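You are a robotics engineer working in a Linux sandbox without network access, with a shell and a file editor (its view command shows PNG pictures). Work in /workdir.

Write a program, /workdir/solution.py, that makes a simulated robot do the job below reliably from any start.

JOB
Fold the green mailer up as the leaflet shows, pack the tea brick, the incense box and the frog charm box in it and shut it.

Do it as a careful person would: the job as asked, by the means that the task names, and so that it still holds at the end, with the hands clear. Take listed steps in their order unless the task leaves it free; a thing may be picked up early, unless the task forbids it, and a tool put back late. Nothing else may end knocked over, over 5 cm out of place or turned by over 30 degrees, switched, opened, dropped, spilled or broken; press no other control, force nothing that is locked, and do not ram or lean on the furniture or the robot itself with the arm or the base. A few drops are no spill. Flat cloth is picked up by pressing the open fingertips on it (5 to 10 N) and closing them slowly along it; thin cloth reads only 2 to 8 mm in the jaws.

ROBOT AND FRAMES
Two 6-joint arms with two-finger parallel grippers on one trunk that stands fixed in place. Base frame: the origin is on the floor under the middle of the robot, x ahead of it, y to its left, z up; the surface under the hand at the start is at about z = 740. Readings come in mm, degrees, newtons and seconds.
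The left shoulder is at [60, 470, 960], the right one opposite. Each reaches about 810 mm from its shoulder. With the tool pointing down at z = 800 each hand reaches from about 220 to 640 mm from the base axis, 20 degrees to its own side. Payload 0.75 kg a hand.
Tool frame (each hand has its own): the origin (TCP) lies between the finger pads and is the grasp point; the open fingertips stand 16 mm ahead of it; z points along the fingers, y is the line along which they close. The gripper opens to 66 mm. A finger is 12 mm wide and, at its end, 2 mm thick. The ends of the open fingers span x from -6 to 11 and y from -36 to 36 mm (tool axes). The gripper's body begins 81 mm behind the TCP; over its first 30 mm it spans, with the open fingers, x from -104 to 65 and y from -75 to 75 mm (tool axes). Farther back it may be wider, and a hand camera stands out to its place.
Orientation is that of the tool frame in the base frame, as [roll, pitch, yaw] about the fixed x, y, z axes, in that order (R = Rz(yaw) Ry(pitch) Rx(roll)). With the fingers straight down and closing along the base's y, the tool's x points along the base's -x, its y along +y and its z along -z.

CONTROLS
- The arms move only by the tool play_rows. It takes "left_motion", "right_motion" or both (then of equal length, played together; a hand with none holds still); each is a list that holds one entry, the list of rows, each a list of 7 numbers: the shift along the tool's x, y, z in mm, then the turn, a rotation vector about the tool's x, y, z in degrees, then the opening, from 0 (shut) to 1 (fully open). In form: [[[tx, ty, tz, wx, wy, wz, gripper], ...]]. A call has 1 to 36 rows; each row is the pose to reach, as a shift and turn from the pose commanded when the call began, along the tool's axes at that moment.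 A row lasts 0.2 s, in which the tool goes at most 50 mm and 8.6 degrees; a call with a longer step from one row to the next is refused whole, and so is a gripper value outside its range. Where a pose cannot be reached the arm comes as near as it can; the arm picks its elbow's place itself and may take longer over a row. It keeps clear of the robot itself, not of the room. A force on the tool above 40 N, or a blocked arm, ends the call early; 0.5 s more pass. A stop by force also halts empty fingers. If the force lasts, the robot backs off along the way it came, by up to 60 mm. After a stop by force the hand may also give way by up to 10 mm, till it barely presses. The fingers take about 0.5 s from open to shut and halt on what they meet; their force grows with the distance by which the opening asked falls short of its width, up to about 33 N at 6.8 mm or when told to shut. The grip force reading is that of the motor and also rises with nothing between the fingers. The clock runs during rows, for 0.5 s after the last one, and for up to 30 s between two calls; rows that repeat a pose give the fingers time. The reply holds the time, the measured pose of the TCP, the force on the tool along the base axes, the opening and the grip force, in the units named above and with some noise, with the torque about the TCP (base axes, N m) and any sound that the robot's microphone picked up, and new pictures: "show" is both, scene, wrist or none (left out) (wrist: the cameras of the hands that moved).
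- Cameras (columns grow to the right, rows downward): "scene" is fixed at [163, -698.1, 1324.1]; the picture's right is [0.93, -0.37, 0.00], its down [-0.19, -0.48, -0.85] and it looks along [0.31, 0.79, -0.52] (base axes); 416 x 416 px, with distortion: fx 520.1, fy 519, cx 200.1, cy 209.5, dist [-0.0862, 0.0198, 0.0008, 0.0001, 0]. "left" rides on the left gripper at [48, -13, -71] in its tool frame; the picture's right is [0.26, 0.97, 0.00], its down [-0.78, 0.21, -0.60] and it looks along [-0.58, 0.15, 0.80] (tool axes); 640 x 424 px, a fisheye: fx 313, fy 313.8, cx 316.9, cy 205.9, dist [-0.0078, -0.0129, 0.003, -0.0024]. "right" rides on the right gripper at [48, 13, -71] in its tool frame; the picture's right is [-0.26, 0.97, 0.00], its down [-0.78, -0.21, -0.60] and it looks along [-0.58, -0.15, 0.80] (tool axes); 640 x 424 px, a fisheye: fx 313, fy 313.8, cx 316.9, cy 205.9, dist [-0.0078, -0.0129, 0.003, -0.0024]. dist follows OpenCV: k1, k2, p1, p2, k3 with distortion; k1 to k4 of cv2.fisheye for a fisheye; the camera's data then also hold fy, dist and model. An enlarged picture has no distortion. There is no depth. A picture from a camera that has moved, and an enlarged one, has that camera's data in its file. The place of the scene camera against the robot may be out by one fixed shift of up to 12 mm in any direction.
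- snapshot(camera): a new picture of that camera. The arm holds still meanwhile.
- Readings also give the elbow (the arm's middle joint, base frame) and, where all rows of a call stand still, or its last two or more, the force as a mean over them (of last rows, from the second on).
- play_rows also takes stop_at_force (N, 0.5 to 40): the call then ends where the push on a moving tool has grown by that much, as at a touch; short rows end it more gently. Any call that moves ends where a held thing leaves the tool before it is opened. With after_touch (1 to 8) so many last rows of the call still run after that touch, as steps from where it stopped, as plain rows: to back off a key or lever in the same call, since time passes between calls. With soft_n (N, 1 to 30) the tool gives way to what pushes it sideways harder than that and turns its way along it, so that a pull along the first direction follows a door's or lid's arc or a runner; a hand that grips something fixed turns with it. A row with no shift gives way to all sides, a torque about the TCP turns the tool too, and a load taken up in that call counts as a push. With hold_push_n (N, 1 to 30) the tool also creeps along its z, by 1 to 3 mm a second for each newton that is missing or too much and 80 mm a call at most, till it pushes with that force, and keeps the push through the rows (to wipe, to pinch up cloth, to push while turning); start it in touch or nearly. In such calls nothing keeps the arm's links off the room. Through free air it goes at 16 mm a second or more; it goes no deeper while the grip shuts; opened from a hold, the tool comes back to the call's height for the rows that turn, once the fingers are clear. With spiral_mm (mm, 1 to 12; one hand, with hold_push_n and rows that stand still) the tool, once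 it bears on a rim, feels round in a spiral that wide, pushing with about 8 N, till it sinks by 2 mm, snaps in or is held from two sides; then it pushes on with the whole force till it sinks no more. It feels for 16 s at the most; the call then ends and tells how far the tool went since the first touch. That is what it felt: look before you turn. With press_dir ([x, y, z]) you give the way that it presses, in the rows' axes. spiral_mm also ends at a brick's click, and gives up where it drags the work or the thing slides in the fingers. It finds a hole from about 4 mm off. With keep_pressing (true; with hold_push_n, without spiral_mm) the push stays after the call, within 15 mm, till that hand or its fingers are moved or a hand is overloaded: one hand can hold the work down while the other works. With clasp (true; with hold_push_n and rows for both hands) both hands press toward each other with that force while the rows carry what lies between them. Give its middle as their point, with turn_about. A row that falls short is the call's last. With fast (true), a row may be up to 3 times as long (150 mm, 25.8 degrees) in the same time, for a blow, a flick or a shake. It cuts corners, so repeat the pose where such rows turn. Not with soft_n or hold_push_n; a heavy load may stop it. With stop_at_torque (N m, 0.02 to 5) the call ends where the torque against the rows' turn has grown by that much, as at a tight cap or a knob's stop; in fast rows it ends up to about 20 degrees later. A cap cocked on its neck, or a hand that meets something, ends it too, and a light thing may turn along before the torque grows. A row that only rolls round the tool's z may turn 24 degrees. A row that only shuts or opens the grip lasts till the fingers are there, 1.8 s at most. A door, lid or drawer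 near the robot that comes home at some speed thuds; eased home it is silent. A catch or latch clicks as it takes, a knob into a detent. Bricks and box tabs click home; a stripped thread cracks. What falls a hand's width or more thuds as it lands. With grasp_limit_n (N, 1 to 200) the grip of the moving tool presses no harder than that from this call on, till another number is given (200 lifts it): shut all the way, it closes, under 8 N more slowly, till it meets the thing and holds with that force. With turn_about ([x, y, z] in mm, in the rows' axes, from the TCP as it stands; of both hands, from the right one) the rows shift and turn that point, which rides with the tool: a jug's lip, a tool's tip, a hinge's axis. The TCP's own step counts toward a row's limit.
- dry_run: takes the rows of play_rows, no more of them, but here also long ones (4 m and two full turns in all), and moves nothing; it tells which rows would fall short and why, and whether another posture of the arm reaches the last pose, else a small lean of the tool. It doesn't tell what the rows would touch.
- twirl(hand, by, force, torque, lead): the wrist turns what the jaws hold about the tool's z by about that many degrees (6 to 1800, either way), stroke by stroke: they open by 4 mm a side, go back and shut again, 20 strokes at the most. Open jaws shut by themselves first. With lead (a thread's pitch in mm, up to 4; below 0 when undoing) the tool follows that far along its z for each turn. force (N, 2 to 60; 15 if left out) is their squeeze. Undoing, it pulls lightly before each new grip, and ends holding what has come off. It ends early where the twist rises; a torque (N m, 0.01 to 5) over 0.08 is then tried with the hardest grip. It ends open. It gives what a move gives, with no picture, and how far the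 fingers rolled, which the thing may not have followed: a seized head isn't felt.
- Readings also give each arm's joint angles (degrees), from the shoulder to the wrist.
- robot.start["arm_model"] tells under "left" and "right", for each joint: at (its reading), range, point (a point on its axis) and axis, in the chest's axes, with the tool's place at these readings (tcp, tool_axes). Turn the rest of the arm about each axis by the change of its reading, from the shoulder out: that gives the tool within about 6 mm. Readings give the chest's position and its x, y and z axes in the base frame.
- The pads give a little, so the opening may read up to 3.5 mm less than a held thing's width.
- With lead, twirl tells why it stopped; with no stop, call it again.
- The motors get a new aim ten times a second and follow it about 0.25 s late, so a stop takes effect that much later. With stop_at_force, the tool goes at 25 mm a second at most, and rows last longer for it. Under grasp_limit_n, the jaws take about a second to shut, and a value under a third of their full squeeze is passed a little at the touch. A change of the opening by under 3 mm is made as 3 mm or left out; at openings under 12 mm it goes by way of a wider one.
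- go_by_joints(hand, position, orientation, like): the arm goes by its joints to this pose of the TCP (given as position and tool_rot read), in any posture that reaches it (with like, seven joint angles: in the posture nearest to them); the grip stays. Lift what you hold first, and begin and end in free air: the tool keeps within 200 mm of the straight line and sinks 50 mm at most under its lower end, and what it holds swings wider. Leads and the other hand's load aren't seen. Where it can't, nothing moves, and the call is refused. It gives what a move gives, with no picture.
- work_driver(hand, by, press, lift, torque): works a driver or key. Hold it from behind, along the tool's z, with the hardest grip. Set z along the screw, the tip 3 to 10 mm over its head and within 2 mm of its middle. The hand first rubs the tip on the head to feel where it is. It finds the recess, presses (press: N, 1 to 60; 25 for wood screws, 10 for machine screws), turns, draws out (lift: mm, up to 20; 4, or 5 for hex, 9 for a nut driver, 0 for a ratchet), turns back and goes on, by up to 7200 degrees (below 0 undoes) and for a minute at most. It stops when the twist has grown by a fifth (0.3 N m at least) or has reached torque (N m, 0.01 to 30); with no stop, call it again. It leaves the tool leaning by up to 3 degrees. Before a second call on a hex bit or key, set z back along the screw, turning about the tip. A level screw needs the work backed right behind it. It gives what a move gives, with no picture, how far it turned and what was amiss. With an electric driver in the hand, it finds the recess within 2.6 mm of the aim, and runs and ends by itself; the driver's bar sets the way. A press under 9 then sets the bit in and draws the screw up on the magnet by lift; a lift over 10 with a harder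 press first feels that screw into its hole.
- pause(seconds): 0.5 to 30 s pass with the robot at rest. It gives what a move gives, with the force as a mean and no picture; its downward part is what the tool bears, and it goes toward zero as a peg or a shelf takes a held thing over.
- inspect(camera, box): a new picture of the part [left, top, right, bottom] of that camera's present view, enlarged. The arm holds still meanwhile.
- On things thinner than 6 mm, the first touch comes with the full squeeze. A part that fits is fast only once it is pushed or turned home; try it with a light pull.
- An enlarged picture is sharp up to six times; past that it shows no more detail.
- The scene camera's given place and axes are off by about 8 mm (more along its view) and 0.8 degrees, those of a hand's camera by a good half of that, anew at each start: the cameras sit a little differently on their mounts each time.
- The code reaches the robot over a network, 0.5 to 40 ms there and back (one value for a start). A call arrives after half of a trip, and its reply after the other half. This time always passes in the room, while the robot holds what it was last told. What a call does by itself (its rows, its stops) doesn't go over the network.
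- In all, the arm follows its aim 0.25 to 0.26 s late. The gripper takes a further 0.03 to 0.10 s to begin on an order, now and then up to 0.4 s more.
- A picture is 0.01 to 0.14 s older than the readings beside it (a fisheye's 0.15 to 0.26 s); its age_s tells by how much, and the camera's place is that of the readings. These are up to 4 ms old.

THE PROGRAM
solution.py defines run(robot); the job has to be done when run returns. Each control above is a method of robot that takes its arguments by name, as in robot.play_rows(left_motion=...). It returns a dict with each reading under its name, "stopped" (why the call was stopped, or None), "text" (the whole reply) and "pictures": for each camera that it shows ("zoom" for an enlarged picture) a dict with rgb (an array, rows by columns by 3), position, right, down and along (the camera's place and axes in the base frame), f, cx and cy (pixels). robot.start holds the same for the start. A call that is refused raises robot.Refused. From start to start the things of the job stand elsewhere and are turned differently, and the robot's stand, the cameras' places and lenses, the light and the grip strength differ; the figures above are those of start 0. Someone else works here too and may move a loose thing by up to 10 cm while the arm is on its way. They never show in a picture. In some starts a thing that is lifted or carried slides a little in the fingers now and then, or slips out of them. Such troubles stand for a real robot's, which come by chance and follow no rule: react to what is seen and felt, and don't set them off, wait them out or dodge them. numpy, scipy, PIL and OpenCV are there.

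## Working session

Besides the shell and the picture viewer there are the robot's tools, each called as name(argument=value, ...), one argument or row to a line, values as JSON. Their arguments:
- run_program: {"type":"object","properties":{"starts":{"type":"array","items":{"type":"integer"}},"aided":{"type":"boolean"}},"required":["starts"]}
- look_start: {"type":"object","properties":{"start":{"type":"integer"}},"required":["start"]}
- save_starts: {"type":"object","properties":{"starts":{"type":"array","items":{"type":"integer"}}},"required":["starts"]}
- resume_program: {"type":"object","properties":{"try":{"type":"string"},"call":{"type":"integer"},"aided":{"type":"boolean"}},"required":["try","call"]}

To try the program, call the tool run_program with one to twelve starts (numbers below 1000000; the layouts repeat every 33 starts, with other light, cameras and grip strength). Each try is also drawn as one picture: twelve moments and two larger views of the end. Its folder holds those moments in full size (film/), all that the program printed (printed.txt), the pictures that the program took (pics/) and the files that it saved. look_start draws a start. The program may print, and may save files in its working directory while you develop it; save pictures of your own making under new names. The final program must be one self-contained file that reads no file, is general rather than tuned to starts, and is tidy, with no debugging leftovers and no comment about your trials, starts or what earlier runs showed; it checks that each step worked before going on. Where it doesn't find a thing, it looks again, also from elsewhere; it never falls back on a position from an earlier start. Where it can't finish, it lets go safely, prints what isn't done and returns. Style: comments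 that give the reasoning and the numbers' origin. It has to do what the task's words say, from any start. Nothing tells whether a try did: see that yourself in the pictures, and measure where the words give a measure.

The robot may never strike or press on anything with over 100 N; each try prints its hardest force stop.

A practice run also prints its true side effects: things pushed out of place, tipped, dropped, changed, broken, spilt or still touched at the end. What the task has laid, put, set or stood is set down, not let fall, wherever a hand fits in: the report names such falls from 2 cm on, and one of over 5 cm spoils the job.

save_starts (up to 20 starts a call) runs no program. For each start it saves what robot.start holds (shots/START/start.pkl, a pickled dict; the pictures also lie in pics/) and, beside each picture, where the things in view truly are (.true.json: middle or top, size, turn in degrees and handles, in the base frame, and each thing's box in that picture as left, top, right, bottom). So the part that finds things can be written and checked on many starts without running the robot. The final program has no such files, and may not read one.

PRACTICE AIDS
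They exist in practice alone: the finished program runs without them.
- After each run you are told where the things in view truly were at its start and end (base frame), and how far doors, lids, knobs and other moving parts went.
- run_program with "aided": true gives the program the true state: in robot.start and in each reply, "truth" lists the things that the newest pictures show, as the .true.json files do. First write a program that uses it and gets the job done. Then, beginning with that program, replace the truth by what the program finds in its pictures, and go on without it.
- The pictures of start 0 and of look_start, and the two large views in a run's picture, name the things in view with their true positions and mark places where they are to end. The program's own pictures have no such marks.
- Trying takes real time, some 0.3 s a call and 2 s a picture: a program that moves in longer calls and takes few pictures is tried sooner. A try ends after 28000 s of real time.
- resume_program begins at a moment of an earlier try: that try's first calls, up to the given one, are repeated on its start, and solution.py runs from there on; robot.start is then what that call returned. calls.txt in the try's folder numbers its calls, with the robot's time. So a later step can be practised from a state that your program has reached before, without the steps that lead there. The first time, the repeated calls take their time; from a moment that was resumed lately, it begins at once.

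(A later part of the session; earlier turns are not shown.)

```bash
cd /workdir/src; cat e_move.py f_job.py y_hooks.py z_dev.py mk.sh dry.py
```

```text
# ---------------------------------------------------------------------------------------------------------------
# Moving the hands

class Pose:
    """A hand's pose in the mailer's frame: the point midway between the fingertips, the tool's axes, the opening
    (0 to 1) and the force that the hand is to exert."""

    def __init__(self, at, axes, grip=0., push=NONE):
        self.at, self.axes, self.grip, self.push = np.array(at, float), axes, grip, np.array(push, float)

    def moved(self, step=NONE, **changes):
        return Pose(**{**vars(self), 'at': self.at + step, **changes})

    def turned(self, point, vector):
        spin = turn(vector)
        return Pose(point + spin @ (self.at - point), spin @ self.axes, self.grip, self.push)


def finger_at(point, axes, toward, grip=1., push=NONE):
    """The pose that puts the end of one finger's pad at `point`: the finger that the other lies `toward` from."""
    return Pose(point + axes[:, 1] * np.sign(axes[:, 1] @ toward) * 33 * grip, axes, grip, push)


class Hands:
    """Moves the two hands. Poses are written for the left hand and side; face(-1) mirrors them for the right."""

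    PARK = vec(5, -25, 125, 0, 75, 0)  # joints: folded up high over the arm's own side
    PACE = vec(2.2, 2.2, 1.6, .9, 1, .8) / 6  # rows per degree of each joint: about 25 mm a row at the hand

    def __init__(self, robot):
        self.robot = robot
        self.arms = {1: Arm(robot.start, 'left'), -1: Arm(robot.start, 'right')}
        self.mailer, self.things = None, {}
        self.face(1)

    def face(self, side):
        self.side, self.mirror = side, np.diag([1., side, 1.])
        self.own, self.other = self.arms[side], self.arms[-side]

    def call(self, control, **arguments):
        reply = getattr(self.robot, control)(**arguments)
        for arm in self.arms.values():
            arm.read(reply)
        return reply

    def photo(self, arm):
        picture = developed(self.call('snapshot', camera=arm.name)['pictures'][arm.name])
        return arm, arm.q.copy(), picture

    @property
    def frame(self):
        return rz(self.mailer.yaw) @ self.mirror

    def to_base(self, pose):
        axes = self.frame @ pose.axes @ self.mirror
        return self.mailer.origin + self.frame @ pose.at - axes @ TIP, axes

    def pose_of(self, arm, q):
        tcp, axes = arm.pose(q)
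        return Pose(self.frame.T @ (tcp + axes @ TIP - self.mailer.origin), self.frame.T @ axes @ self.mirror,
                    arm.grip, self.frame.T @ arm.push)

    def where(self, arm):
        return self.pose_of(arm, arm.q)

    def aim(self, arm):
        return self.pose_of(arm, arm.goal)

    def by_joints(self, arm, q):
        tcp, axes = arm.chain(q)[:2]
        self.call('go_by_joints', hand=arm.name, position=tcp.tolist(), like=np.insert(q, 2, 0).tolist(),
                  orientation=Rotation.from_matrix(axes).as_euler('xyz', degrees=True).tolist())
        arm.sent = q

    def anchor(self, arm, q=None):
        """Rows count from the pose last commanded, which is unknown at first and after a stop. A move by joints
        makes it known: to the command q, or else to where the arm stands."""
        if q is None:
            arm.goal, arm.push = arm.q.copy(), NONE
        try:
            self.by_joints(arm, arm.command(arm.q, 0) if q is None else q)
        except self.robot.Refused:
            arm.sent = arm.command(arm.q, 0)

    def track(self, arm, poses, speed=15, spin=5, q=None):
        """Rows (joints, opening, force) along straight lines through the poses, from the arm's goal or from q."""
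        last, q = (self.aim(arm), arm.goal) if q is None else (poses[0], q)
        rows = []
        for pose in poses:
            change = turn_of(last.axes.T @ pose.axes)
            for k in steps(0, 1, 1 / max(1, norm(pose.at - last.at) / speed, norm(change) / spin)):
                between = Pose(last.at + k * (pose.at - last.at), last.axes @ turn(k * change))
                nearby = [p for p in arm.postures(*self.to_base(between)) if np.abs(p - q).max() < 45]
                if not nearby:
                    raise Trouble(f'the {arm.name} hand cannot reach {between.at.round()}')
                q = nearby[0]
                rows.append((q, last.grip + k * (pose.grip - last.grip),
                             self.frame @ (last.push + k * (pose.push - last.push))))
            last = pose
        return rows

    def play(self, tracks, slips=True, **options):
        """Plays rows for one or both arms ({arm: rows}), after checking that the hands miss each other."""
        count = max(map(len, tracks.values())) + 3  # the last rows let the arms settle
        tracks = {arm: rows + rows[-1:] * (count - len(rows)) for arm, rows in tracks.items()}
        for k in range(count - 3):
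            states = [tracks[arm][k] if arm in tracks else (arm.goal, arm.grip) for arm in self.arms.values()]
            left, right = [(*arm.pose(state[0]), state[1]) for arm, state in zip(self.arms.values(), states)]
            if hand_distance(*left, hand_points(*right)) < 3:
                raise Trouble('the hands would meet')
        commands = {}
        for arm, rows in tracks.items():
            commands[arm], since, heading, still = [(arm.sent, arm.grip)], arm.goal.copy(), np.zeros(6), 0
            for q, grip, arm.push in rows:
                # Friction opposes the way that each joint goes. At rest it fades, and a lead kept up against it
                # would turn into some 10 N on whatever the hand touches.
                still = still + 1 if np.allclose(q, arm.goal, atol=1e-3) else 0
                went = np.abs(q - since) > .05
                heading[went], since[went], arm.goal = np.sign(q - since)[went], q[went], q
                heading *= still < 2
                commands[arm].append((arm.command(q, heading), grip))
        # A row may go 50 mm and 8.6 degrees; longer ones are split, for both arms alike.
        rows = {arm: [] for arm in tracks}
        for k in range(count):
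            ends = [(*arm.chain(c[k][0])[:2], *arm.chain(c[k + 1][0])[:2]) for arm, c in commands.items()]
            parts = max(1, *(max(norm(b - a) / 45, norm(turn_of(m.T @ n)) / 8) for a, m, b, n in ends))
            for arm, c in commands.items():
                rows[arm] += [(c[k][0] + s * (c[k + 1][0] - c[k][0]), c[k + 1][1]) for s in steps(0, 1, 1 / parts)]
        first, count = 0, len(rows[arm])
        while first < count:
            motions = {}
            for arm in rows:
                start, axes = arm.chain(arm.sent)[:2]
                motion = []
                for arm.sent, arm.grip in rows[arm][first:first + 36]:
                    tcp, tool = arm.chain(arm.sent)[:2]
                    motion.append(np.r_[axes.T @ (tcp - start), turn_of(axes.T @ tool), np.clip(arm.grip, 0, 1)].tolist())
                motions[arm.name + '_motion'] = [motion]
            reply = self.call('play_rows', **motions, **options)
            slipped = re.search(r'row (\d+).*held thing left', reply['text'])
            first += int(slipped[1]) if slipped else 36
            if slipped and slips:
                # Card that gives way between the fingers counts as a lost grasp, which slackens both arms.
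                first = min(first, count - 1)
                for arm in sorted(self.arms.values(), key=lambda arm: arm in rows):
                    self.anchor(arm, rows[arm][first - 1][0] if arm in rows else arm.sent)
            elif reply['stopped'] or 'short' in reply['text']:
                for arm in self.arms.values():
                    self.anchor(arm)
                raise Trouble(f'a move was cut short: {reply["stopped"] or "out of reach"}')

    def go(self, arm, *poses, speed=15, spin=5, **options):
        self.play({arm: self.track(arm, poses, speed, spin)}, **options)

    def go_both(self, own, other, speed=15, spin=5):
        self.play({arm: self.track(arm, poses, speed, spin) for arm, poses in ((self.own, own), (self.other, other))})

    def obstacles(self, arm, without=()):
        """Points on all that the arm has to miss: the mailer, the other things and the other arm."""
        other = self.arms[-arm.sign]
        elbow, wrist = other.chain(other.goal)[2][2:4]
        clouds = [hand_points(*other.pose(other.goal), other.grip), *self.things.values()]
        clouds += [np.linspace(elbow, wrist, 15) + 30 * way for way in (X, -X, UP, -UP)]
        return np.vstack(clouds + ([self.mailer.cloud(without)] if self.mailer else []))

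    def room(self, arm, q, grip, cloud):
        """The hand's distance from the nearest obstacle, the deck and the table."""
        tcp, axes = arm.pose(q)
        points = hand_points(tcp, axes, grip)
        return min(hand_distance(tcp, axes, grip, cloud), deck_distance(points) - 8, points[:, 2].min() - TABLE)

    def route(self, arm, goal, grips):
        """Joints, a row apart, that lead to the goal through free air. Two trees of ways are grown from the two ends
        toward random postures till they meet; then corners are cut. Only near a tight end may the way be tight."""
        cloud, ends, dice = self.obstacles(arm), (arm.goal, goal), np.random.default_rng(0)
        rooms = [self.room(arm, end, grip, cloud) for end, grip in zip(ends, grips)]

        def rows_apart(a, b):
            return np.abs((b - a) * self.PACE).max(-1)

        def leg(a, b):
            """The part of the straight way that is free, and whether that is all of it."""
            way = [a + k * (b - a) for k in steps(0, 1, 1 / max(rows_apart(a, b), 1))]
            for k, q in enumerate(way):
                spans = [rows_apart(q, end) for end in ends]
                need = min(25, *(.7 * room + 2.5 * max(span - 1, 0) for room, span in zip(rooms, spans)))
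                grip = grips[np.argmin(spans)] if min(spans) < 3 else max(grips)
                if arm.margin(q) < 1 or q[2] - arm.kink < 15 or self.room(arm, q, grip, cloud) < need:
                    return way[:k], False
            return way, True

        def grow(tree, target):
            way = tree[np.argmin(rows_apart(np.array([way[-1] for way in tree]), target))]
            more, whole = leg(way[-1], target)
            tree += [way + more[:k + 1] for k in range(len(more))]
            return way + more, whole

        trees = [[[end]] for end in ends]
        for k in range(600):
            near = (ends[k % 2], self.PARK)[k % 6 > 3]
            first, _ = grow(trees[k % 2], near + dice.normal(size=6) * (k > 1) * dice.uniform(1, 12) / self.PACE)
            second, met = grow(trees[1 - k % 2], first[-1])
            if met:
                rest, way = (first + second[-2::-1])[::1 - 2 * (k % 2)], [arm.goal]
                while len(rest) > 1:
                    cuts = ((n, *leg(rest[0], rest[n])) for n in range(len(rest) - 1, 1, -2))
                    n, more, _ = next((cut for cut in cuts if cut[2]), (1, rest[1:2], True))
                    way, rest = way + more, rest[n:]
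                return way[1:]
        raise Trouble(f'no free way for the {arm.name} hand')

    def swing(self, arm, q, grip):
        """Goes to the joints q through free air."""
        way, jump = self.route(arm, q, (arm.grip, grip)), False
        grips = np.interp(range(len(way)), (min(2, len(way) / 2 - 2), max(len(way) - 4, len(way) / 2 - 1)), (arm.grip, grip))
        # Rows cannot take the wrist through its stretched posture, so those parts are done by joints.
        for stretched, part in itertools.groupby(zip(way, grips, [NONE] * len(way)), key=lambda row: abs(row[0][4]) < 15):
            part = list(part)
            if jump:
                self.by_joints(arm, part[0][0])
                arm.goal = part[0][0]
            if not stretched:
                self.play({arm: part})
            jump = stretched

    def rehearse(self, arm, poses):
        """The best posture for a stroke: degrees to spare along it, and its rows."""
        best = (0, None)
        for q in arm.postures(*self.to_base(poses[0])):
            try:
                rows = self.track(arm, poses, 25, 10, q)
            except Trouble:
                continue
            best = max(best, (min(arm.ease(row[0]) for row in rows), rows), key=lambda option: option[0])
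        return best

    def approach(self, arm, poses):
        """Goes to the first of the poses, in the posture that suits the whole stroke."""
        ease, rows = self.rehearse(arm, poses)
        if ease < 15:
            raise Trouble(f'the {arm.name} hand cannot make its stroke')
        self.swing(arm, rows[0][0], poses[0].grip)

    def park(self, arm):
        self.swing(arm, self.PARK, arm.grip)

    def sweep(self, arm, poses):
        """Points on all that the hand passes through in a stroke."""
        rows = self.rehearse(arm, poses)[1]
        if not rows:
            raise Trouble(f'the {arm.name} hand cannot make its stroke')
        points = np.vstack([hand_points(*arm.pose(q), grip) for q, grip, _ in rows])
        return points[np.unique(np.floor(points / 11), axis=0, return_index=True)[1]]

    def free_poses(self, arm, points, hand, card):
        """Poses of the shut hand on any of the points, the best first: easy, upright, and well clear of the clouds
        of the other hand (the robot itself refuses to come within some 20 mm) and of the card."""
        options = []
        for yaw, lean, way in itertools.product(range(0, 360, 30), (0, 12, 24, 34, 42), range(0, 360, 30)):
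            axes = upright(yaw, lean * cos(way), lean * sin(way))
            for rank, point in enumerate(points if lean or not way else []):
                pose = Pose(vec(*point, CARD)[:3], axes)
                at = self.to_base(pose)
                ease = max(map(arm.ease, arm.postures(*at)), default=0)
                body = BODY_POINTS @ at[1].T + at[0]
                if ease < 22 or deck_distance(body) < 22 or body[:, 2].min() < TABLE + 22:
                    continue
                room = min(hand_distance(*at, 0, card), 16)
                room = min(room, hand_distance(*at, 0, hand) - 14) if room > 5 else 0
                if room > 5:
                    options.append((room + .2 * min(ease, 40) - .1 * lean - 2 * rank, pose))
        return [pose for _, pose in sorted(options, key=lambda option: -option[0])]

# ---------------------------------------------------------------------------------------------------------------
# The job

class Job(Hands):
    # Joints from which a hand sees the blank. They differ as much as they can, so that the views tell the
    # errors of the arm's joints apart from those of the camera's mount.
    SURVEY = [(45, 5, 100, 0, 65, -20), (69, 39, 59, -36, 85, -112), (39, 54, 42, 9, 90, -144), (26, 30, 98, 51, 77, -43),
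              (28, 1, 142, 70, 54, -42), (38, 21, 128, 149, 30, 75), (74, 45, 58, -13, 85, 76), (60, 5, 95, 0, 75, 40)]

    def survey(self):
        """Looks at the flat blank from many postures, which places it and calibrates both arms against it."""
        for arm in self.arms.values():
            self.anchor(arm)
        self.park(self.arms[-1])
        for _ in range(3):
            views = []
            for arm in self.arms.values():
                for q in self.SURVEY:
                    self.swing(arm, vec(*q), 1)
                    views.append(self.photo(arm))
                self.park(arm)
            mailer, _ = search_blank([arm.camera(picture, q) for arm, q, picture in views])
            mailer, agreeing = fit_arms(views, mailer)
            if agreeing >= 6:
                self.mailer = mailer
                return views
        raise Trouble('the flat mailer was not found')


    def mark(self, tag):
        pass

    def peek(self, tag):
        pass

    def report(self, *words):
        pass

    def report_view(self, tag):
        pass

    def locate(self):
        pass


import pickle, time, traceback
from PIL import Image
np.set_printoptions(precision=1, suppress=True, linewidth=200)
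TRUE={'front wall':'front','back wall':'back','lid':'lid','tuck flap':'tuck'}
for _w,_s in(('left',1),('right',-1)):
    for _a,_b in(('front ear','front ear'),('back ear','back ear'),('lid wing','wing'),('outer wall','side'),('wall top','top'),('inner wall','inner')): TRUE[f'{_w} {_a}']=(_b,_s)
def short(k): return k if isinstance(k,str) else ''.join(w[0] for w in k[0].split()).upper()+'-+'[k[1]>0]
class Dev(Job):
    def __init__(s,robot):
        super().__init__(robot); s.log=[]; s.T={}; s.n=0; s.k=0; s.off=np.zeros(3)
        s.scene={k:v for k,v in robot.start.get('pictures',{}).get('scene',{}).items() if k!='rgb'}
        if 'STATE' in globals():
            st=min(map(pickle.loads,STATE),key=lambda st:sum(norm(a.q-st['arms'][k]['q']) for k,a in s.arms.items()))
            for k,a in s.arms.items(): a.__dict__.update(st['arms'][k])
            s.__dict__.update(st['rest']); s.mailer=Mailer(*st['mailer']); s.face(s.side)
        s.note(robot.start,'start')
    def mark(s,name):
        m=s.mailer
        st={'arms':{k:a.__dict__ for k,a in s.arms.items()},'mailer':(m.x,m.y,m.yaw,m.folds),'rest':{k:v for k,v in s.__dict__.items() if k not in('robot','arms','own','other','mailer','log')}}
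        pickle.dump(st,open(f'state_{name}.pkl','wb')); open('marks.txt','a').write(f'{name} {s.n}\n')
    def note(s,r,control):
        for t in r.get('truth') or []: s.T[t['name'].replace('green mailer ','')]=dict(t,n=s.n)
        m=s.mailer
        s.log.append(dict(r,control=control,n=s.n,side=s.side,mailer=m and (m.x,m.y,m.yaw,dict(m.folds)),arm={k:dict(q=a.q,goal=a.goal,gap=a.gap,errors=a.errors,grip=a.grip,sent=a.sent,push=a.push) for k,a in s.arms.items()}))
    def call(s,control,**kw):
        r=super().call(control,**kw); s.n+=1; s.note(r,control)
        odd=[l for l in r['text'].split('\n') if not l.startswith(('left_','right_','chest','time')) and 'joints allow' not in l and l.strip()]
        if odd and control=='play_rows': print('!',s.n,str(odd)[:250])
        return r
    def true_place(s):
        t=s.T['green mailer']; A=[(0,0)]; B=[t['centre'][:2]]
        for n,xy in(('front wall',(-50.5,0)),('back wall',(50.5,0)),('left outer wall',(0,88.3)),('right outer wall',(0,-88.3))):
            if n in s.T and s.T[n]['n']==t['n']: A.append(xy); B.append(s.T[n]['pivot'][:2])
        A=np.array(A,float);B=np.array(B,float)
        return least_squares(lambda x:np.r_[(A@rz(x[2])[:2,:2].T+x[:2]-B).ravel(),wrap(x[2]-t['yaw']-90)],[*B[0],wrap(t['yaw']+90)]).x
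    def true_folds(s,age=99999): return {k:s.T[n]['now'] for n,k in TRUE.items() if n in s.T and s.T[n]['n']>=s.n-age}
    def tie(s):
        p=s.true_place(); m=s.mailer; d=m.yaw-p[2]; s.off=np.r_[vec(m.x,m.y)-rz(d)[:2,:2]@p[:2],d]
    def cheat(s):
        s.show(); p=s.true_place(); xy=rz(s.off[2])[:2,:2]@p[:2]+s.off[:2]; s.mailer=Mailer(*xy,p[2]+s.off[2],{**s.mailer.folds,**s.true_folds(1)})
    def show(s,tag='',at=(40,0,40),mm=230,cams=()):
        P=s.mailer.origin+s.frame@vec(*at); sc=s.scene; uv=project(sc,P)[0]; r=mm*sc['f']/norm(P-sc['position'])
        out=s.call('inspect',camera='scene',box=[int(x) for x in(max(0,uv[0]-r),max(0,uv[1]-r),min(416,uv[0]+r),min(416,uv[1]+r))])
        if not tag: return
        s.k+=1; Image.fromarray(out['pictures']['zoom']['rgb']).save(f'v{s.k:02d}_{tag}.png')
        for a in cams: Image.fromarray(s.photo(a)[2]['rgb']).save(f'v{s.k:02d}_{tag}_{a.name}.png')
        if not s.T: print(tag); return
        t=s.T['green mailer']; miss=lambda a:','.join('%.0f'%x for x in s.where(a).at-s.aim(a).at)
        print(tag,f'own {miss(s.own)} oth {miss(s.other)} m',*['%.0f'%x for x in(*s.true_place(),t['tilt'])],'|',s.changes())
    def peek(s,tag=''):
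        s.show(); t=s.T['green mailer']; F=s.frame.T; a=s.own; o=s.other; p=s.true_place()
        f=lambda v,k=0:' '.join(f'%.{k}f'%x for x in v)
        print(tag,'at',f(s.where(a).at,1),'miss',f(s.where(a).at-s.aim(a).at,1),'F',f(F@a.force),'gap',a.gap,s.log[-2].get(a.name+'_finger_force'),'| oF',f(F@o.force),'| m',f((*p,t['tilt']),1),s.changes())
    def changes(s):
        seen=s.__dict__.setdefault('seen',{}); new={k:v for k,v in s.true_folds(1).items() if abs(v-seen.get(k,0))>.7}; seen.update(new)
        return ' '.join(f'{short(k)}={v:.1f}' for k,v in new.items())
    def report(s,*w): print('  ',*[round(x,1) if isinstance(x,float) else x for x in w])
    def report_view(s,tag): s.show(tag)
    def locate(s): s.cheat()
    def save(s):
        pickle.dump(s.log,open('log.pkl','wb'))
def run(robot):
    b=Dev(robot)
    try: trial(b)
    except Exception as e:
        print('FAIL',b.n,repr(e)[:200],[f'{f.name}:{f.lineno}' for f in traceback.extract_tb(e.__traceback__)][1:7])
        if b.mailer: b.show('ERR')
    finally: b.save()
def zoom(s,arm,P,mm,tag):
    pic=s.photo(arm)[2]; cam=arm.camera(pic,arm.q); B=s.mailer.origin+s.frame@vec(*P); uv=project(cam,B)[0]; r=mm*cam['f']/norm(B-cam['position'])
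    out=s.call('inspect',camera=arm.name,box=[int(x) for x in(max(0,uv[0]-r),max(0,uv[1]-r),min(640,uv[0]+r),min(424,uv[1]+r))])
    s.k+=1; Image.fromarray(out['pictures']['zoom']['rgb']).save(f'v{s.k:02d}_{tag}.png')
Dev.zoom=zoom
#!/bin/bash
# mk.sh trial.py  (ST=run/name embeds the marked states of those runs);  mk.sh alone builds the final program
cd /workdir/src; cat [a-y]_*.py > ../solution.py
if [ -n "$1" ]; then
  if [ -n "$ST" ]; then python3 - >> ../solution.py <<PY
import glob,sys,os
run,name='$ST'.split('/')
if name[0]=='@':
    import pickle
    for r in run.split(','):
      for d in glob.glob(f'/workdir/runs/{r}*'):
        L=pickle.load(open(d+'/log.pkl','rb')); n=int(name[1:]); e=[x for x in L if x['n']==n][0]
        st=pickle.load(open((glob.glob(d+'/state_*.pkl') or [os.environ['BASE']])[0],'rb'))
        for k in(1,-1): st['arms'][k].update(e['arm'][k])
        st['mailer']=e['mailer']; st['rest'].update(n=n,side=e['side'],T={},seen={}); pickle.dump(st,open(f'{d}/state_{name}.pkl','wb')); open(d+'/marks.txt','a').write(f'{name} {n}\\n')
F=[f for r in run.split(',') for f in sorted(glob.glob(f'/workdir/runs/{r}*/state_{name}.pkl'))]
print('STATE=',[open(f,'rb').read() for f in F])
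for f in F: d=os.path.dirname(f); print(os.path.basename(d),[l.strip() for l in open(d+'/marks.txt') if l.split()[0]==name],file=sys.stderr)
PY
  fi
  cat z_dev.py lib.py "$@" >> ../solution.py
fi
python3 -m py_compile ../solution.py
# dry.py trial.py : runs a trial without the robot, printing margins per move
import pickle,glob,sys,time,os
open('/workdir/tmp/all.py','w').write(''.join(open(f).read() for f in sorted(glob.glob('/workdir/src/[a-y]_*.py'))+['/workdir/src/z_dev.py','/workdir/src/lib.py']+sys.argv[1:2]))
exec(compile(open('/workdir/tmp/all.py').read(),'/workdir/tmp/all.py','exec'))
class Fake: start=pickle.load(open('/workdir/shots/14/start.pkl','rb'))
class Dry(Dev):
    def __init__(s):
        super().__init__(Fake); s.mailer=Mailer(*eval(os.environ.get("M","350,0,-45"))); s.acc={}
        for a in s.arms.values(): a.goal=a.q=a.sent=s.PARK.copy()
    def call(s,c,**k):
        for a in s.arms.values(): a.q=a.goal.copy()
        return {'stopped':None,'text':''}
    def by_joints(s,a,q): a.goal=a.q=a.sent=q.copy()
    def play(s,tr,**o):
        for a,rows in tr.items():
            o=s.arms[-a.sign]; O=hand_points(*o.pose(o.goal),o.grip); C=s.standing()
            for q,g,_ in rows:
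                p,R=a.pose(q); P=hand_points(p,R,g)
                v=[a.ease(q),deck_distance(P),hand_distance(p,R,g,O) if len(tr)==1 else 60,P[-len(BODY_POINTS):,2].min()-TABLE]
                s.acc[a.name]=np.minimum(s.acc.get(a.name,[999]*4),v)
        super().play(tr)
    def show(s,tag='',**k):
        if tag: print(f'{tag:10s}',*[f"{h} ease/deck/hand/table {v.round().astype(int)}" for h,v in s.acc.items()]); s.acc={}
    def cheat(s): pass
    def peek(s,t): pass
    def mark(s,n): pass
    def tie(s): pass
    def survey(s): pass
    def report(s,*w): w[0] in("pin","look","poke","choose") and print("  ",*w)
t=time.time(); trial(Dry()); print('cpu %.0f'%(time.time()-t))
```

```bash
cd /workdir/src; ST=076/box ./mk.sh t5.py; M=385,8,0 python3 dry.py t5.py 2>&1 | tail -30; ST=076/box ./mk.sh t5.py
```

```text
   choose (90, 0, 70) 25.38931517796221
   choose (90, 0, -25, -52) 13.305842421489423
rest       left ease/deck/hand/table [ 37 168  50  45] right ease/deck/hand/table [32 80 50 95]
   choose (90, 0, 70) 25.389315177962175
   choose (90, 0, -25, -52) 12.0
rest       left ease/deck/hand/table [32 82 50 89] right ease/deck/hand/table [ 36 110  50  45]
   choose (90, 0, 20, -10) 23.966987745624266
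   pin [ 10. -85.  70.] [ 0.   0.7 -0.7]
entered    left ease/deck/hand/table [ 25 100  49 130] right ease/deck/hand/table [ 16 101  50  83]
shut       left ease/deck/hand/table [ 34  90  49 132] right ease/deck/hand/table [ 16 101  50  83]
cpu 3076_start22 ['box 546']
076_start22 ['box 546']
```

resume_program(
  try="076_start22",
  call=546,
  aided=true,
)

```text
start 22: the program ran to its end; ended at 1358 s after 86 calls; force stops 0; side effects: none; picture: runs/077_start22/film.png
truly, at the start (base frame, mm): green mailer middle [340.0, 6.0, 741.0], turned -85.0 degrees; tea brick middle [444.0, 275.0, 748.0], turned 142.0 degrees; green mailer inside top [344.0, 7.0, 743.0], turned -85.0 degrees; incense box middle [358.0, -316.0, 748.0], turned 128.0 degrees; frog charm box middle [476.0, -252.0, 748.0], turned 73.0 degrees; green mailer left back ear middle [413.0, 120.0, 741.0], turned to 0.0 degrees (shut 90.0, open 0.0); green mailer left outer wall middle [329.0, 128.0, 741.0], turned to -0.0 degrees (shut 90.0, open 0.0); green mailer left wall top middle [326.0, 164.0, 741.0], turned to -0.0 degrees (shut 90.0, open 0.0); green mailer left inner wall middle [323.0, 200.0, 741.0], turned to -0.0 degrees (shut 90.0, open 0.0); green mailer left lid wing middle [496.0, 122.0, 741.0], turned to 0.0 degrees (shut 90.0, open 0.0); green mailer back wall middle [424.0, 14.0, 741.0], turned to -0.0 degrees (shut 90.0, open 0.0); green mailer left front ear middle [248.0, 106.0, 741.0], turned to -0.0 degrees (shut 90.0, open 0.0); green mailer lid middle [506.0, 21.0, 741.0], turned to -0.0 degrees (shut 90.0, open 0.0); green mailer front wall middle [257.0, -1.0, 741.0], turned to 0.0 degrees (shut 90.0, open 0.0); green mailer right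 inner wall middle [358.0, -188.0, 741.0], turned to -0.0 degrees (shut 90.0, open 0.0); green mailer tuck flap middle [584.0, 28.0, 741.0], turned to -0.0 degrees (shut 90.0, open 0.0)
truly, at the end (base frame, mm): green mailer middle [386.0, 15.0, 741.0], turned -93.0 degrees; tea brick middle [444.0, 275.0, 748.0], turned 142.0 degrees; green mailer inside top [390.0, 15.0, 743.0], turned -93.0 degrees; incense box middle [358.0, -316.0, 748.0], turned 128.0 degrees; frog charm box middle [476.0, -252.0, 748.0], turned 73.0 degrees; green mailer left wall top middle [391.0, 100.0, 809.0], turned to 85.6 degrees (shut 90.0, open 0.0); green mailer left lid wing middle [386.0, 91.0, 816.0], turned to 91.1 degrees (shut 90.0, open 0.0); green mailer right wall top middle [382.0, -70.0, 809.0], turned to 89.7 degrees (shut 90.0, open 0.0); green mailer left outer wall middle [391.0, 103.0, 775.0], turned to 89.6 degrees (shut 90.0, open 0.0); green mailer right lid wing middle [378.0, -61.0, 816.0], turned to 92.6 degrees (shut 90.0, open 0.0); green mailer left inner wall middle [390.0, 96.0, 776.0], turned to 93.8 degrees (shut 90.0, open 0.0); green mailer left back ear middle [418.0, 98.0, 773.0], turned to 89.5 degrees (shut 90.0, open 0.0); green mailer left front ear middle [363.0, 101.0, 773.0], turned to 89.4 degrees (shut 90.0, open 0.0); small teal cup middle [450.0, -500.0, 759.0], turned -90.0 degrees; small yellow cup middle [360.0, -500.0, 759.0], turned -90.0 degrees; green mailer tuck flap middle [329.0, 18.0, 879.0], turned to 6.3 degrees (shut 90.0, open 0.0)
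truly, parts that move: green mailer left back ear turns from 90 (shut) to 0 (open) degrees: 0 at the start, 0 to 90.2 on the way, 89.5 at the end; green mailer left outer wall turns from 90 (shut) to 0 (open) degrees: -0 at the start, -0 to 90.4 on the way, 89.6 at the end; green mailer left wall top turns from 90 (shut) to 0 (open) degrees: -0 at the start, -0 to 85.6 on the way, 85.6 at the end; green mailer left inner wall turns from 90 (shut) to 0 (open) degrees: -0 at the start, -0 to 100 on the way, 93.8 at the end; green mailer left lid wing turns from 90 (shut) to 0 (open) degrees: 0 at the start, 0 to 169.2 on the way, 91.1 at the end; green mailer back wall turns from 90 (shut) to 0 (open) degrees: -0 at the start, -0 to 91.2 on the way, 91.1 at the end; green mailer left front ear turns from 90 (shut) to 0 (open) degrees: -0 at the start, -0 to 90.2 on the way, 89.4 at the end; green mailer lid turns from 90 (shut) to 0 (open) degrees: -0 at the start, -1.3 to 87.9 on the way, 54 at the end
.2 1.7 -2.0 F -1 2 -0 gap 46.4 0.6 | oF 0 -1 16 | m 384.2 7.3 -1.4 0.0 lid=-0.0 W+=103.6
wing at 48.7 43.1 117.6 miss -0.6 1.2 -3.1 F -2 2 -0 gap 9.5 0.6 | oF -2 -2 17 | m 384.8 7.2 -1.9 0.0 W+=169.2
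rest own 1,-1,1 oth 1,1,-1 m 385 7 -2 0 | lid=-1.2 W+=91.3
   choose (90, 0, 70) 25.5
   choose (90, 0, -25, -52) 12.0
front held at 33.2 318.0 264.8 miss 1.3 0.4 0.6 F 2 -0 0 gap 29.8 0.3 | oF 1 2 18 | m 383.9 3.9 -2.1 0.0 back=89.6 W+=97.5
wing at 52.9 117.2 121.4 miss 3.7 1.2 0.8 F 4 1 -2 gap 28.9 0.0 | oF 1 1 17 | m 383.9 3.7 -2.5 0.0 W+=99.6 W-=14.3
wing at 45.2 107.6 120.5 miss 3.6 1.7 0.1 F 2 1 -2 gap 44.4 0.0 | oF -2 -1 14 | m 382.9 3.4 -2.9 0.0 W+=101.0 W-=36.0
wing at 35.6 69.8 118.1 miss -1.2 0.9 -2.3 F -3 2 -0 gap 45.7 0.3 | oF -1 -1 14 | m 383.7 4.0 -2.1 0.0 lid=-0.1 W-=109.1
wing at 48.8 43.5 118.4 miss 0.8 1.6 -2.1 F -1 1 1 gap 11.9 2.7 | oF -1 -0 16 | m 385.3 5.3 -1.0 0.0 W-=166.6
rest own 1,-0,-1 oth 0,1,0 m 386 6 -2 0 | lid=-0.8 W+=91.4 W-=92.7
   choose (90, 0, 30, -30) 24.3
   pin [ 10. -85.  70.] [ 0.   0.7 -0.7]
   press [ 2.  1. 23.]
0 at 64.1 -29.7 202.7 miss 1.5 0.3 1.6 F 5 -5 2 gap 17.0 0.1 | oF 1 -0 21 | m 387.7 10.3 -1.8 0.0 lid=2.8
6 at 51.2 -30.5 194.9 miss 1.1 -0.5 4.6 F -4 4 -2 gap 41.0 0.1 | oF 0 -2 22 | m 387.3 10.6 -2.0 0.0 back=91.1 lid=7.3 tuck=16.2
12 at 43.1 -30.4 180.2 miss 2.5 -0.4 7.6 F 4 -2 3 gap 41.9 0.0 | oF 0 -1 22 | m 387.3 10.6 -2.0 0.0 lid=11.7 tuck=20.0
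18 at 42.5 -31.3 166.5 miss 4.1 -1.3 14.0 F 1 3 9 gap 32.9 0.6 | oF 0 -1 23 | m 387.7 10.3 -1.8 0.0 lid=14.7
24 at 17.4 -31.9 158.5 miss 2.6 -1.9 17.1 F -1 4 7 gap 32.8 0.5 | oF -1 -1 22 | m 387.7 10.3 -1.8 0.0 lid=29.8 tuck=9.2
30 at -1.0 -31.7 131.3 miss 2.1 -1.7 7.3 F 3 -3 3 gap 35.8 0.1 | oF 0 -1 20 | m 385.7 11.1 -1.1 0.0 lid=50.0 tuck=7.3
36 at -12.2 -32.3 104.7 miss 1.6 -2.3 2.5 F 0 1 1 gap 41.4 0.0 | oF 0 -1 22 | m 385.7 11.1 -1.1 0.0 lid=71.4
42 at -14.7 -32.9 85.2 miss 0.3 -2.9 3.3 F -1 -0 0 gap 54.0 0.4 | oF 2 1 20 | m 385.7 11.1 -1.1 0.0 lid=86.1
entered own 0,-3,3 oth -1,-4,-4 m 386 11 -1 0 | 
down at -41.5 -30.8 74.4 miss 2.9 -0.8 3.4 F 4 -4 1 gap 65.8 0.3 | oF 1 -0 22 | m 385.7 11.1 -1.1 0.0 lid=87.7
6 at -41.8 -30.4 74.0 miss 2.6 -0.4 3.0 F 3 -2 4 gap 66.0 1.0 | oF 1 0 20 | m 385.7 11.1 -1.1 0.0 
12 at -41.8 -30.3 73.6 miss 2.7 -0.3 2.5 F 4 -1 14 gap 65.9 0.0 | oF 2 1 20 | m 385.7 11.1 -1.1 0.0 tuck=6.1
20 at -41.8 -30.1 73.5 miss 2.6 -0.1 2.5 F 3 -3 19 gap 65.9 0.7 | oF 1 1 20 | m 385.7 11.1 -1.1 0.0 
shut own -0,-1,3 oth 1,0,1 m 386 15 -3 0 |
```

```bash
cd /workdir; cat runs/077_start22/printed.txt | head -60; cat runs/077_start22/marks.txt; ls runs/077_start22; RUN=077 dev/v.sh 3 520 'v*'
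```

```text
   choose (90, 0, 70) 25.3
   choose (90, 0, -25, -52) 13.3
front held at 12.6 299.5 265.8 miss -0.1 0.6 1.3 F 1 -1 -0 gap 0.0 25.0 | oF -1 -1 17 | m 384.0 7.3 -1.4 0.0 back=89.5
wing at 54.1 118.2 122.5 miss 3.3 2.0 1.8 F 4 0 -1 gap 28.4 0.1 | oF -1 -1 16 | m 384.2 7.4 -1.3 0.0 back=91.1 W+=9.3
wing at 47.9 108.9 121.6 miss 4.7 2.6 0.8 F 2 2 -0 gap 43.6 0.0 | oF -1 -3 18 | m 384.1 7.5 -1.3 0.0 W+=27.9
wing at 38.0 70.9 118.7 miss -0.2 1.7 -2.0 F -1 2 -0 gap 46.4 0.6 | oF 0 -1 16 | m 384.2 7.3 -1.4 0.0 lid=-0.0 W+=103.6
wing at 48.7 43.1 117.6 miss -0.6 1.2 -3.1 F -2 2 -0 gap 9.5 0.6 | oF -2 -2 17 | m 384.8 7.2 -1.9 0.0 W+=169.2
rest own 1,-1,1 oth 1,1,-1 m 385 7 -2 0 | lid=-1.2 W+=91.3
   choose (90, 0, 70) 25.5
   choose (90, 0, -25, -52) 12.0
front held at 33.2 318.0 264.8 miss 1.3 0.4 0.6 F 2 -0 0 gap 29.8 0.3 | oF 1 2 18 | m 383.9 3.9 -2.1 0.0 back=89.6 W+=97.5
wing at 52.9 117.2 121.4 miss 3.7 1.2 0.8 F 4 1 -2 gap 28.9 0.0 | oF 1 1 17 | m 383.9 3.7 -2.5 0.0 W+=99.6 W-=14.3
wing at 45.2 107.6 120.5 miss 3.6 1.7 0.1 F 2 1 -2 gap 44.4 0.0 | oF -2 -1 14 | m 382.9 3.4 -2.9 0.0 W+=101.0 W-=36.0
wing at 35.6 69.8 118.1 miss -1.2 0.9 -2.3 F -3 2 -0 gap 45.7 0.3 | oF -1 -1 14 | m 383.7 4.0 -2.1 0.0 lid=-0.1 W-=109.1
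wing at 48.8 43.5 118.4 miss 0.8 1.6 -2.1 F -1 1 1 gap 11.9 2.7 | oF -1 -0 16 | m 385.3 5.3 -1.0 0.0 W-=166.6
rest own 1,-0,-1 oth 0,1,0 m 386 6 -2 0 | lid=-0.8 W+=91.4 W-=92.7
   choose (90, 0, 30, -30) 24.3
   pin [ 10. -85.  70.] [ 0.   0.7 -0.7]
   press [ 2.  1. 23.]
0 at 64.1 -29.7 202.7 miss 1.5 0.3 1.6 F 5 -5 2 gap 17.0 0.1 | oF 1 -0 21 | m 387.7 10.3 -1.8 0.0 lid=2.8
6 at 51.2 -30.5 194.9 miss 1.1 -0.5 4.6 F -4 4 -2 gap 41.0 0.1 | oF 0 -2 22 | m 387.3 10.6 -2.0 0.0 back=91.1 lid=7.3 tuck=16.2
12 at 43.1 -30.4 180.2 miss 2.5 -0.4 7.6 F 4 -2 3 gap 41.9 0.0 | oF 0 -1 22 | m 387.3 10.6 -2.0 0.0 lid=11.7 tuck=20.0
18 at 42.5 -31.3 166.5 miss 4.1 -1.3 14.0 F 1 3 9 gap 32.9 0.6 | oF 0 -1 23 | m 387.7 10.3 -1.8 0.0 lid=14.7
24 at 17.4 -31.9 158.5 miss 2.6 -1.9 17.1 F -1 4 7 gap 32.8 0.5 | oF -1 -1 22 | m 387.7 10.3 -1.8 0.0 lid=29.8 tuck=9.2
30 at -1.0 -31.7 131.3 miss 2.1 -1.7 7.3 F 3 -3 3 gap 35.8 0.1 | oF 0 -1 20 | m 385.7 11.1 -1.1 0.0 lid=50.0 tuck=7.3
36 at -12.2 -32.3 104.7 miss 1.6 -2.3 2.5 F 0 1 1 gap 41.4 0.0 | oF 0 -1 22 | m 385.7 11.1 -1.1 0.0 lid=71.4
42 at -14.7 -32.9 85.2 miss 0.3 -2.9 3.3 F -1 -0 0 gap 54.0 0.4 | oF 2 1 20 | m 385.7 11.1 -1.1 0.0 lid=86.1
entered own 0,-3,3 oth -1,-4,-4 m 386 11 -1 0 | 
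down at -41.5 -30.8 74.4 miss 2.9 -0.8 3.4 F 4 -4 1 gap 65.8 0.3 | oF 1 -0 22 | m 385.7 11.1 -1.1 0.0 lid=87.7
6 at -41.8 -30.4 74.0 miss 2.6 -0.4 3.0 F 3 -2 4 gap 66.0 1.0 | oF 1 0 20 | m 385.7 11.1 -1.1 0.0 
12 at -41.8 -30.3 73.6 miss 2.7 -0.3 2.5 F 4 -1 14 gap 65.9 0.0 | oF 2 1 20 | m 385.7 11.1 -1.1 0.0 tuck=6.1
20 at -41.8 -30.1 73.5 miss 2.6 -0.1 2.5 F 3 -3 19 gap 65.9 0.7 | oF 1 1 20 | m 385.7 11.1 -1.1 0.0 
shut own -0,-1,3 oth 1,0,1 m 386 15 -3 0 | 
wing1 568
wing-1 590
shut 632
calls.txt
film
film.png
log.pkl
marks.txt
pics
printed.txt
solution.py
state_shut.pkl
state_wing-1.pkl
state_wing1.pkl
v28_rest.png
v29_rest.png
v30_entered.png
v31_shut.png
```

View /workdir/tmp/s.png

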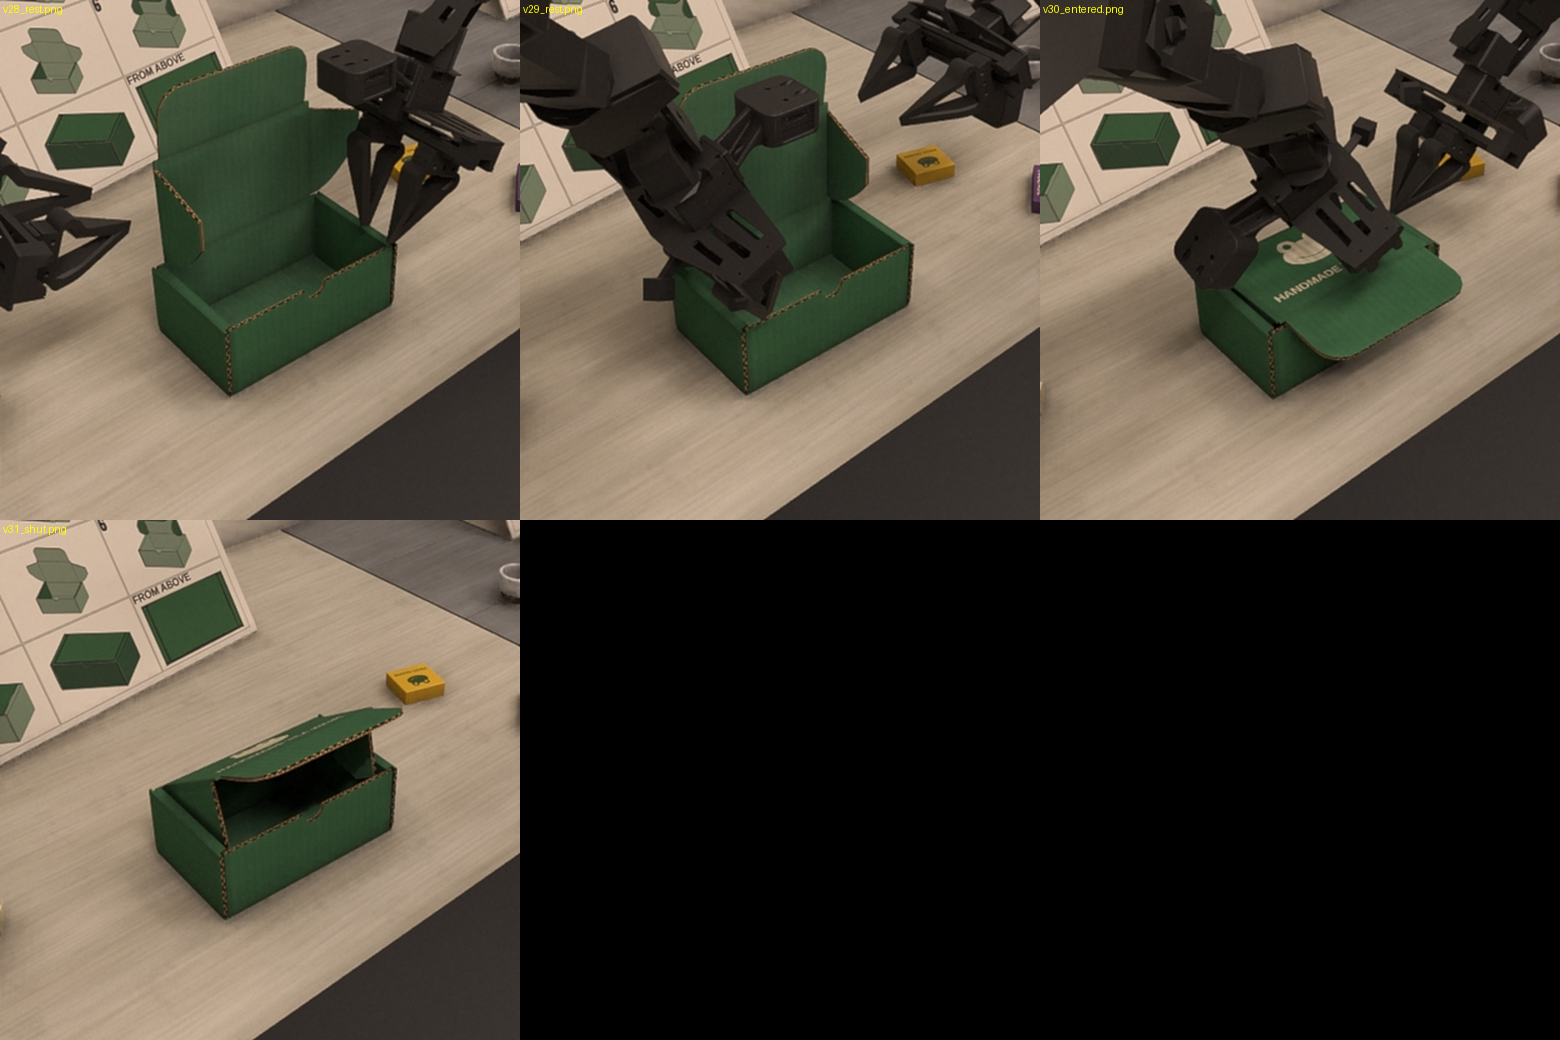

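```bash
cd /workdir/src; python3 - <<'E'
s=open('h_shut.py').read()
s=s.replace('''    def fold_wing(self, top):''','''    def fold_tuck(self, top):
        """Pinches the tuck flap from the side and rolls it over. A mere push would bend the lid's crease instead."""
        arm = self.own
        self.hands_off()
        self.locate()
        first, rest = self.fold('tuck'), set_after(top)

        def stroke(look, slant):
            def at(angle, grip=0.):
                pose = Pose((TUCK + 33, 46, CARD / 2), rz(-slant) @ upright(look, 0, 90), grip)
                return self.riding('tuck', pose, {'tuck': angle})
            enter, leave = at(first, .5), at(rest, .5)
            return ([enter.moved(-55 * enter.axes[:, 2]), enter, at(first), at(first)], [at(a) for a in steps(first, top, 5)],
                    [*(at(a) for a in steps(top, rest, 8)), leave, leave, leave.moved(-55 * leave.axes[:, 2])])
        options = {(look, 0, slant): stroke(look, slant) for look in (0, 180) for slant in (10, 20, 30)}
        enter, roll, leave = options[self.choose(arm, {k: sum(parts, []) for k, parts in options.items()}, ['tuck'])]
        tuck = [self.shaped({'tuck': a}).cloud([name for name in PANELS if name != 'tuck']) for a in (60, 90, top)]
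        self.hold_front(np.vstack([self.sweep(arm, enter + roll + leave), *tuck]), 22, 18)
        self.locate()
        self.approach(arm, enter + roll + leave)
        self.go(arm, *enter, speed=10)
        self.peek('pinched')
        for k in range(0, len(roll), 7):
            self.go(arm, *roll[k:k + 7])
            self.peek('roll')
        self.go(arm, *leave, speed=10)
        self.expect({'tuck': rest})
        self.let_go(self.other)
        self.report_view('rest')

    def fold_wing(self, top):''')
open('h_shut.py','w').write(s)
s=open('t5.py').read()
s=s.replace("    for s in(1,-1): b.face(s); b.fold_wing","    b.face(1); b.fold_tuck(112); b.mark('tuck')\n    for s in(1,-1): b.face(s); b.fold_wing")
open('t5.py','w').write(s)
E
M=385,8,0 python3 dry.py t5.py 2>&1 | tail -30; ST=076/box ./mk.sh t5.py
```

```text
   choose (0, 0, 30) 29.16071142830416
   choose (-90, 0, -46, -35) 11.112036701070345
rest       left ease/deck/hand/table [15 53 50 48] right ease/deck/hand/table [30 80 50 37]
   choose (90, 0, 70) 25.38931517796221
   choose (90, 0, -25, -52) 12.971802084557455
rest       left ease/deck/hand/table [ 15 126  50  45] right ease/deck/hand/table [33 82 50 89]
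   choose (90, 0, 70) 25.389315177962175
   choose (90, 0, -25, -52) 12.0
rest       left ease/deck/hand/table [32 82 50 89] right ease/deck/hand/table [ 36 110  50  45]
   choose (90, 0, 20, -30) 27.551429308590887
   pin [ 10. -85.  70.] [ 0.   0.7 -0.7]
entered    left ease/deck/hand/table [ 28 100  29 130] right ease/deck/hand/table [ 16 101  50  83]
shut       left ease/deck/hand/table [ 37  90  29 132] right ease/deck/hand/table [ 16 101  50  83]
cpu 4076_start22 ['box 546']
```

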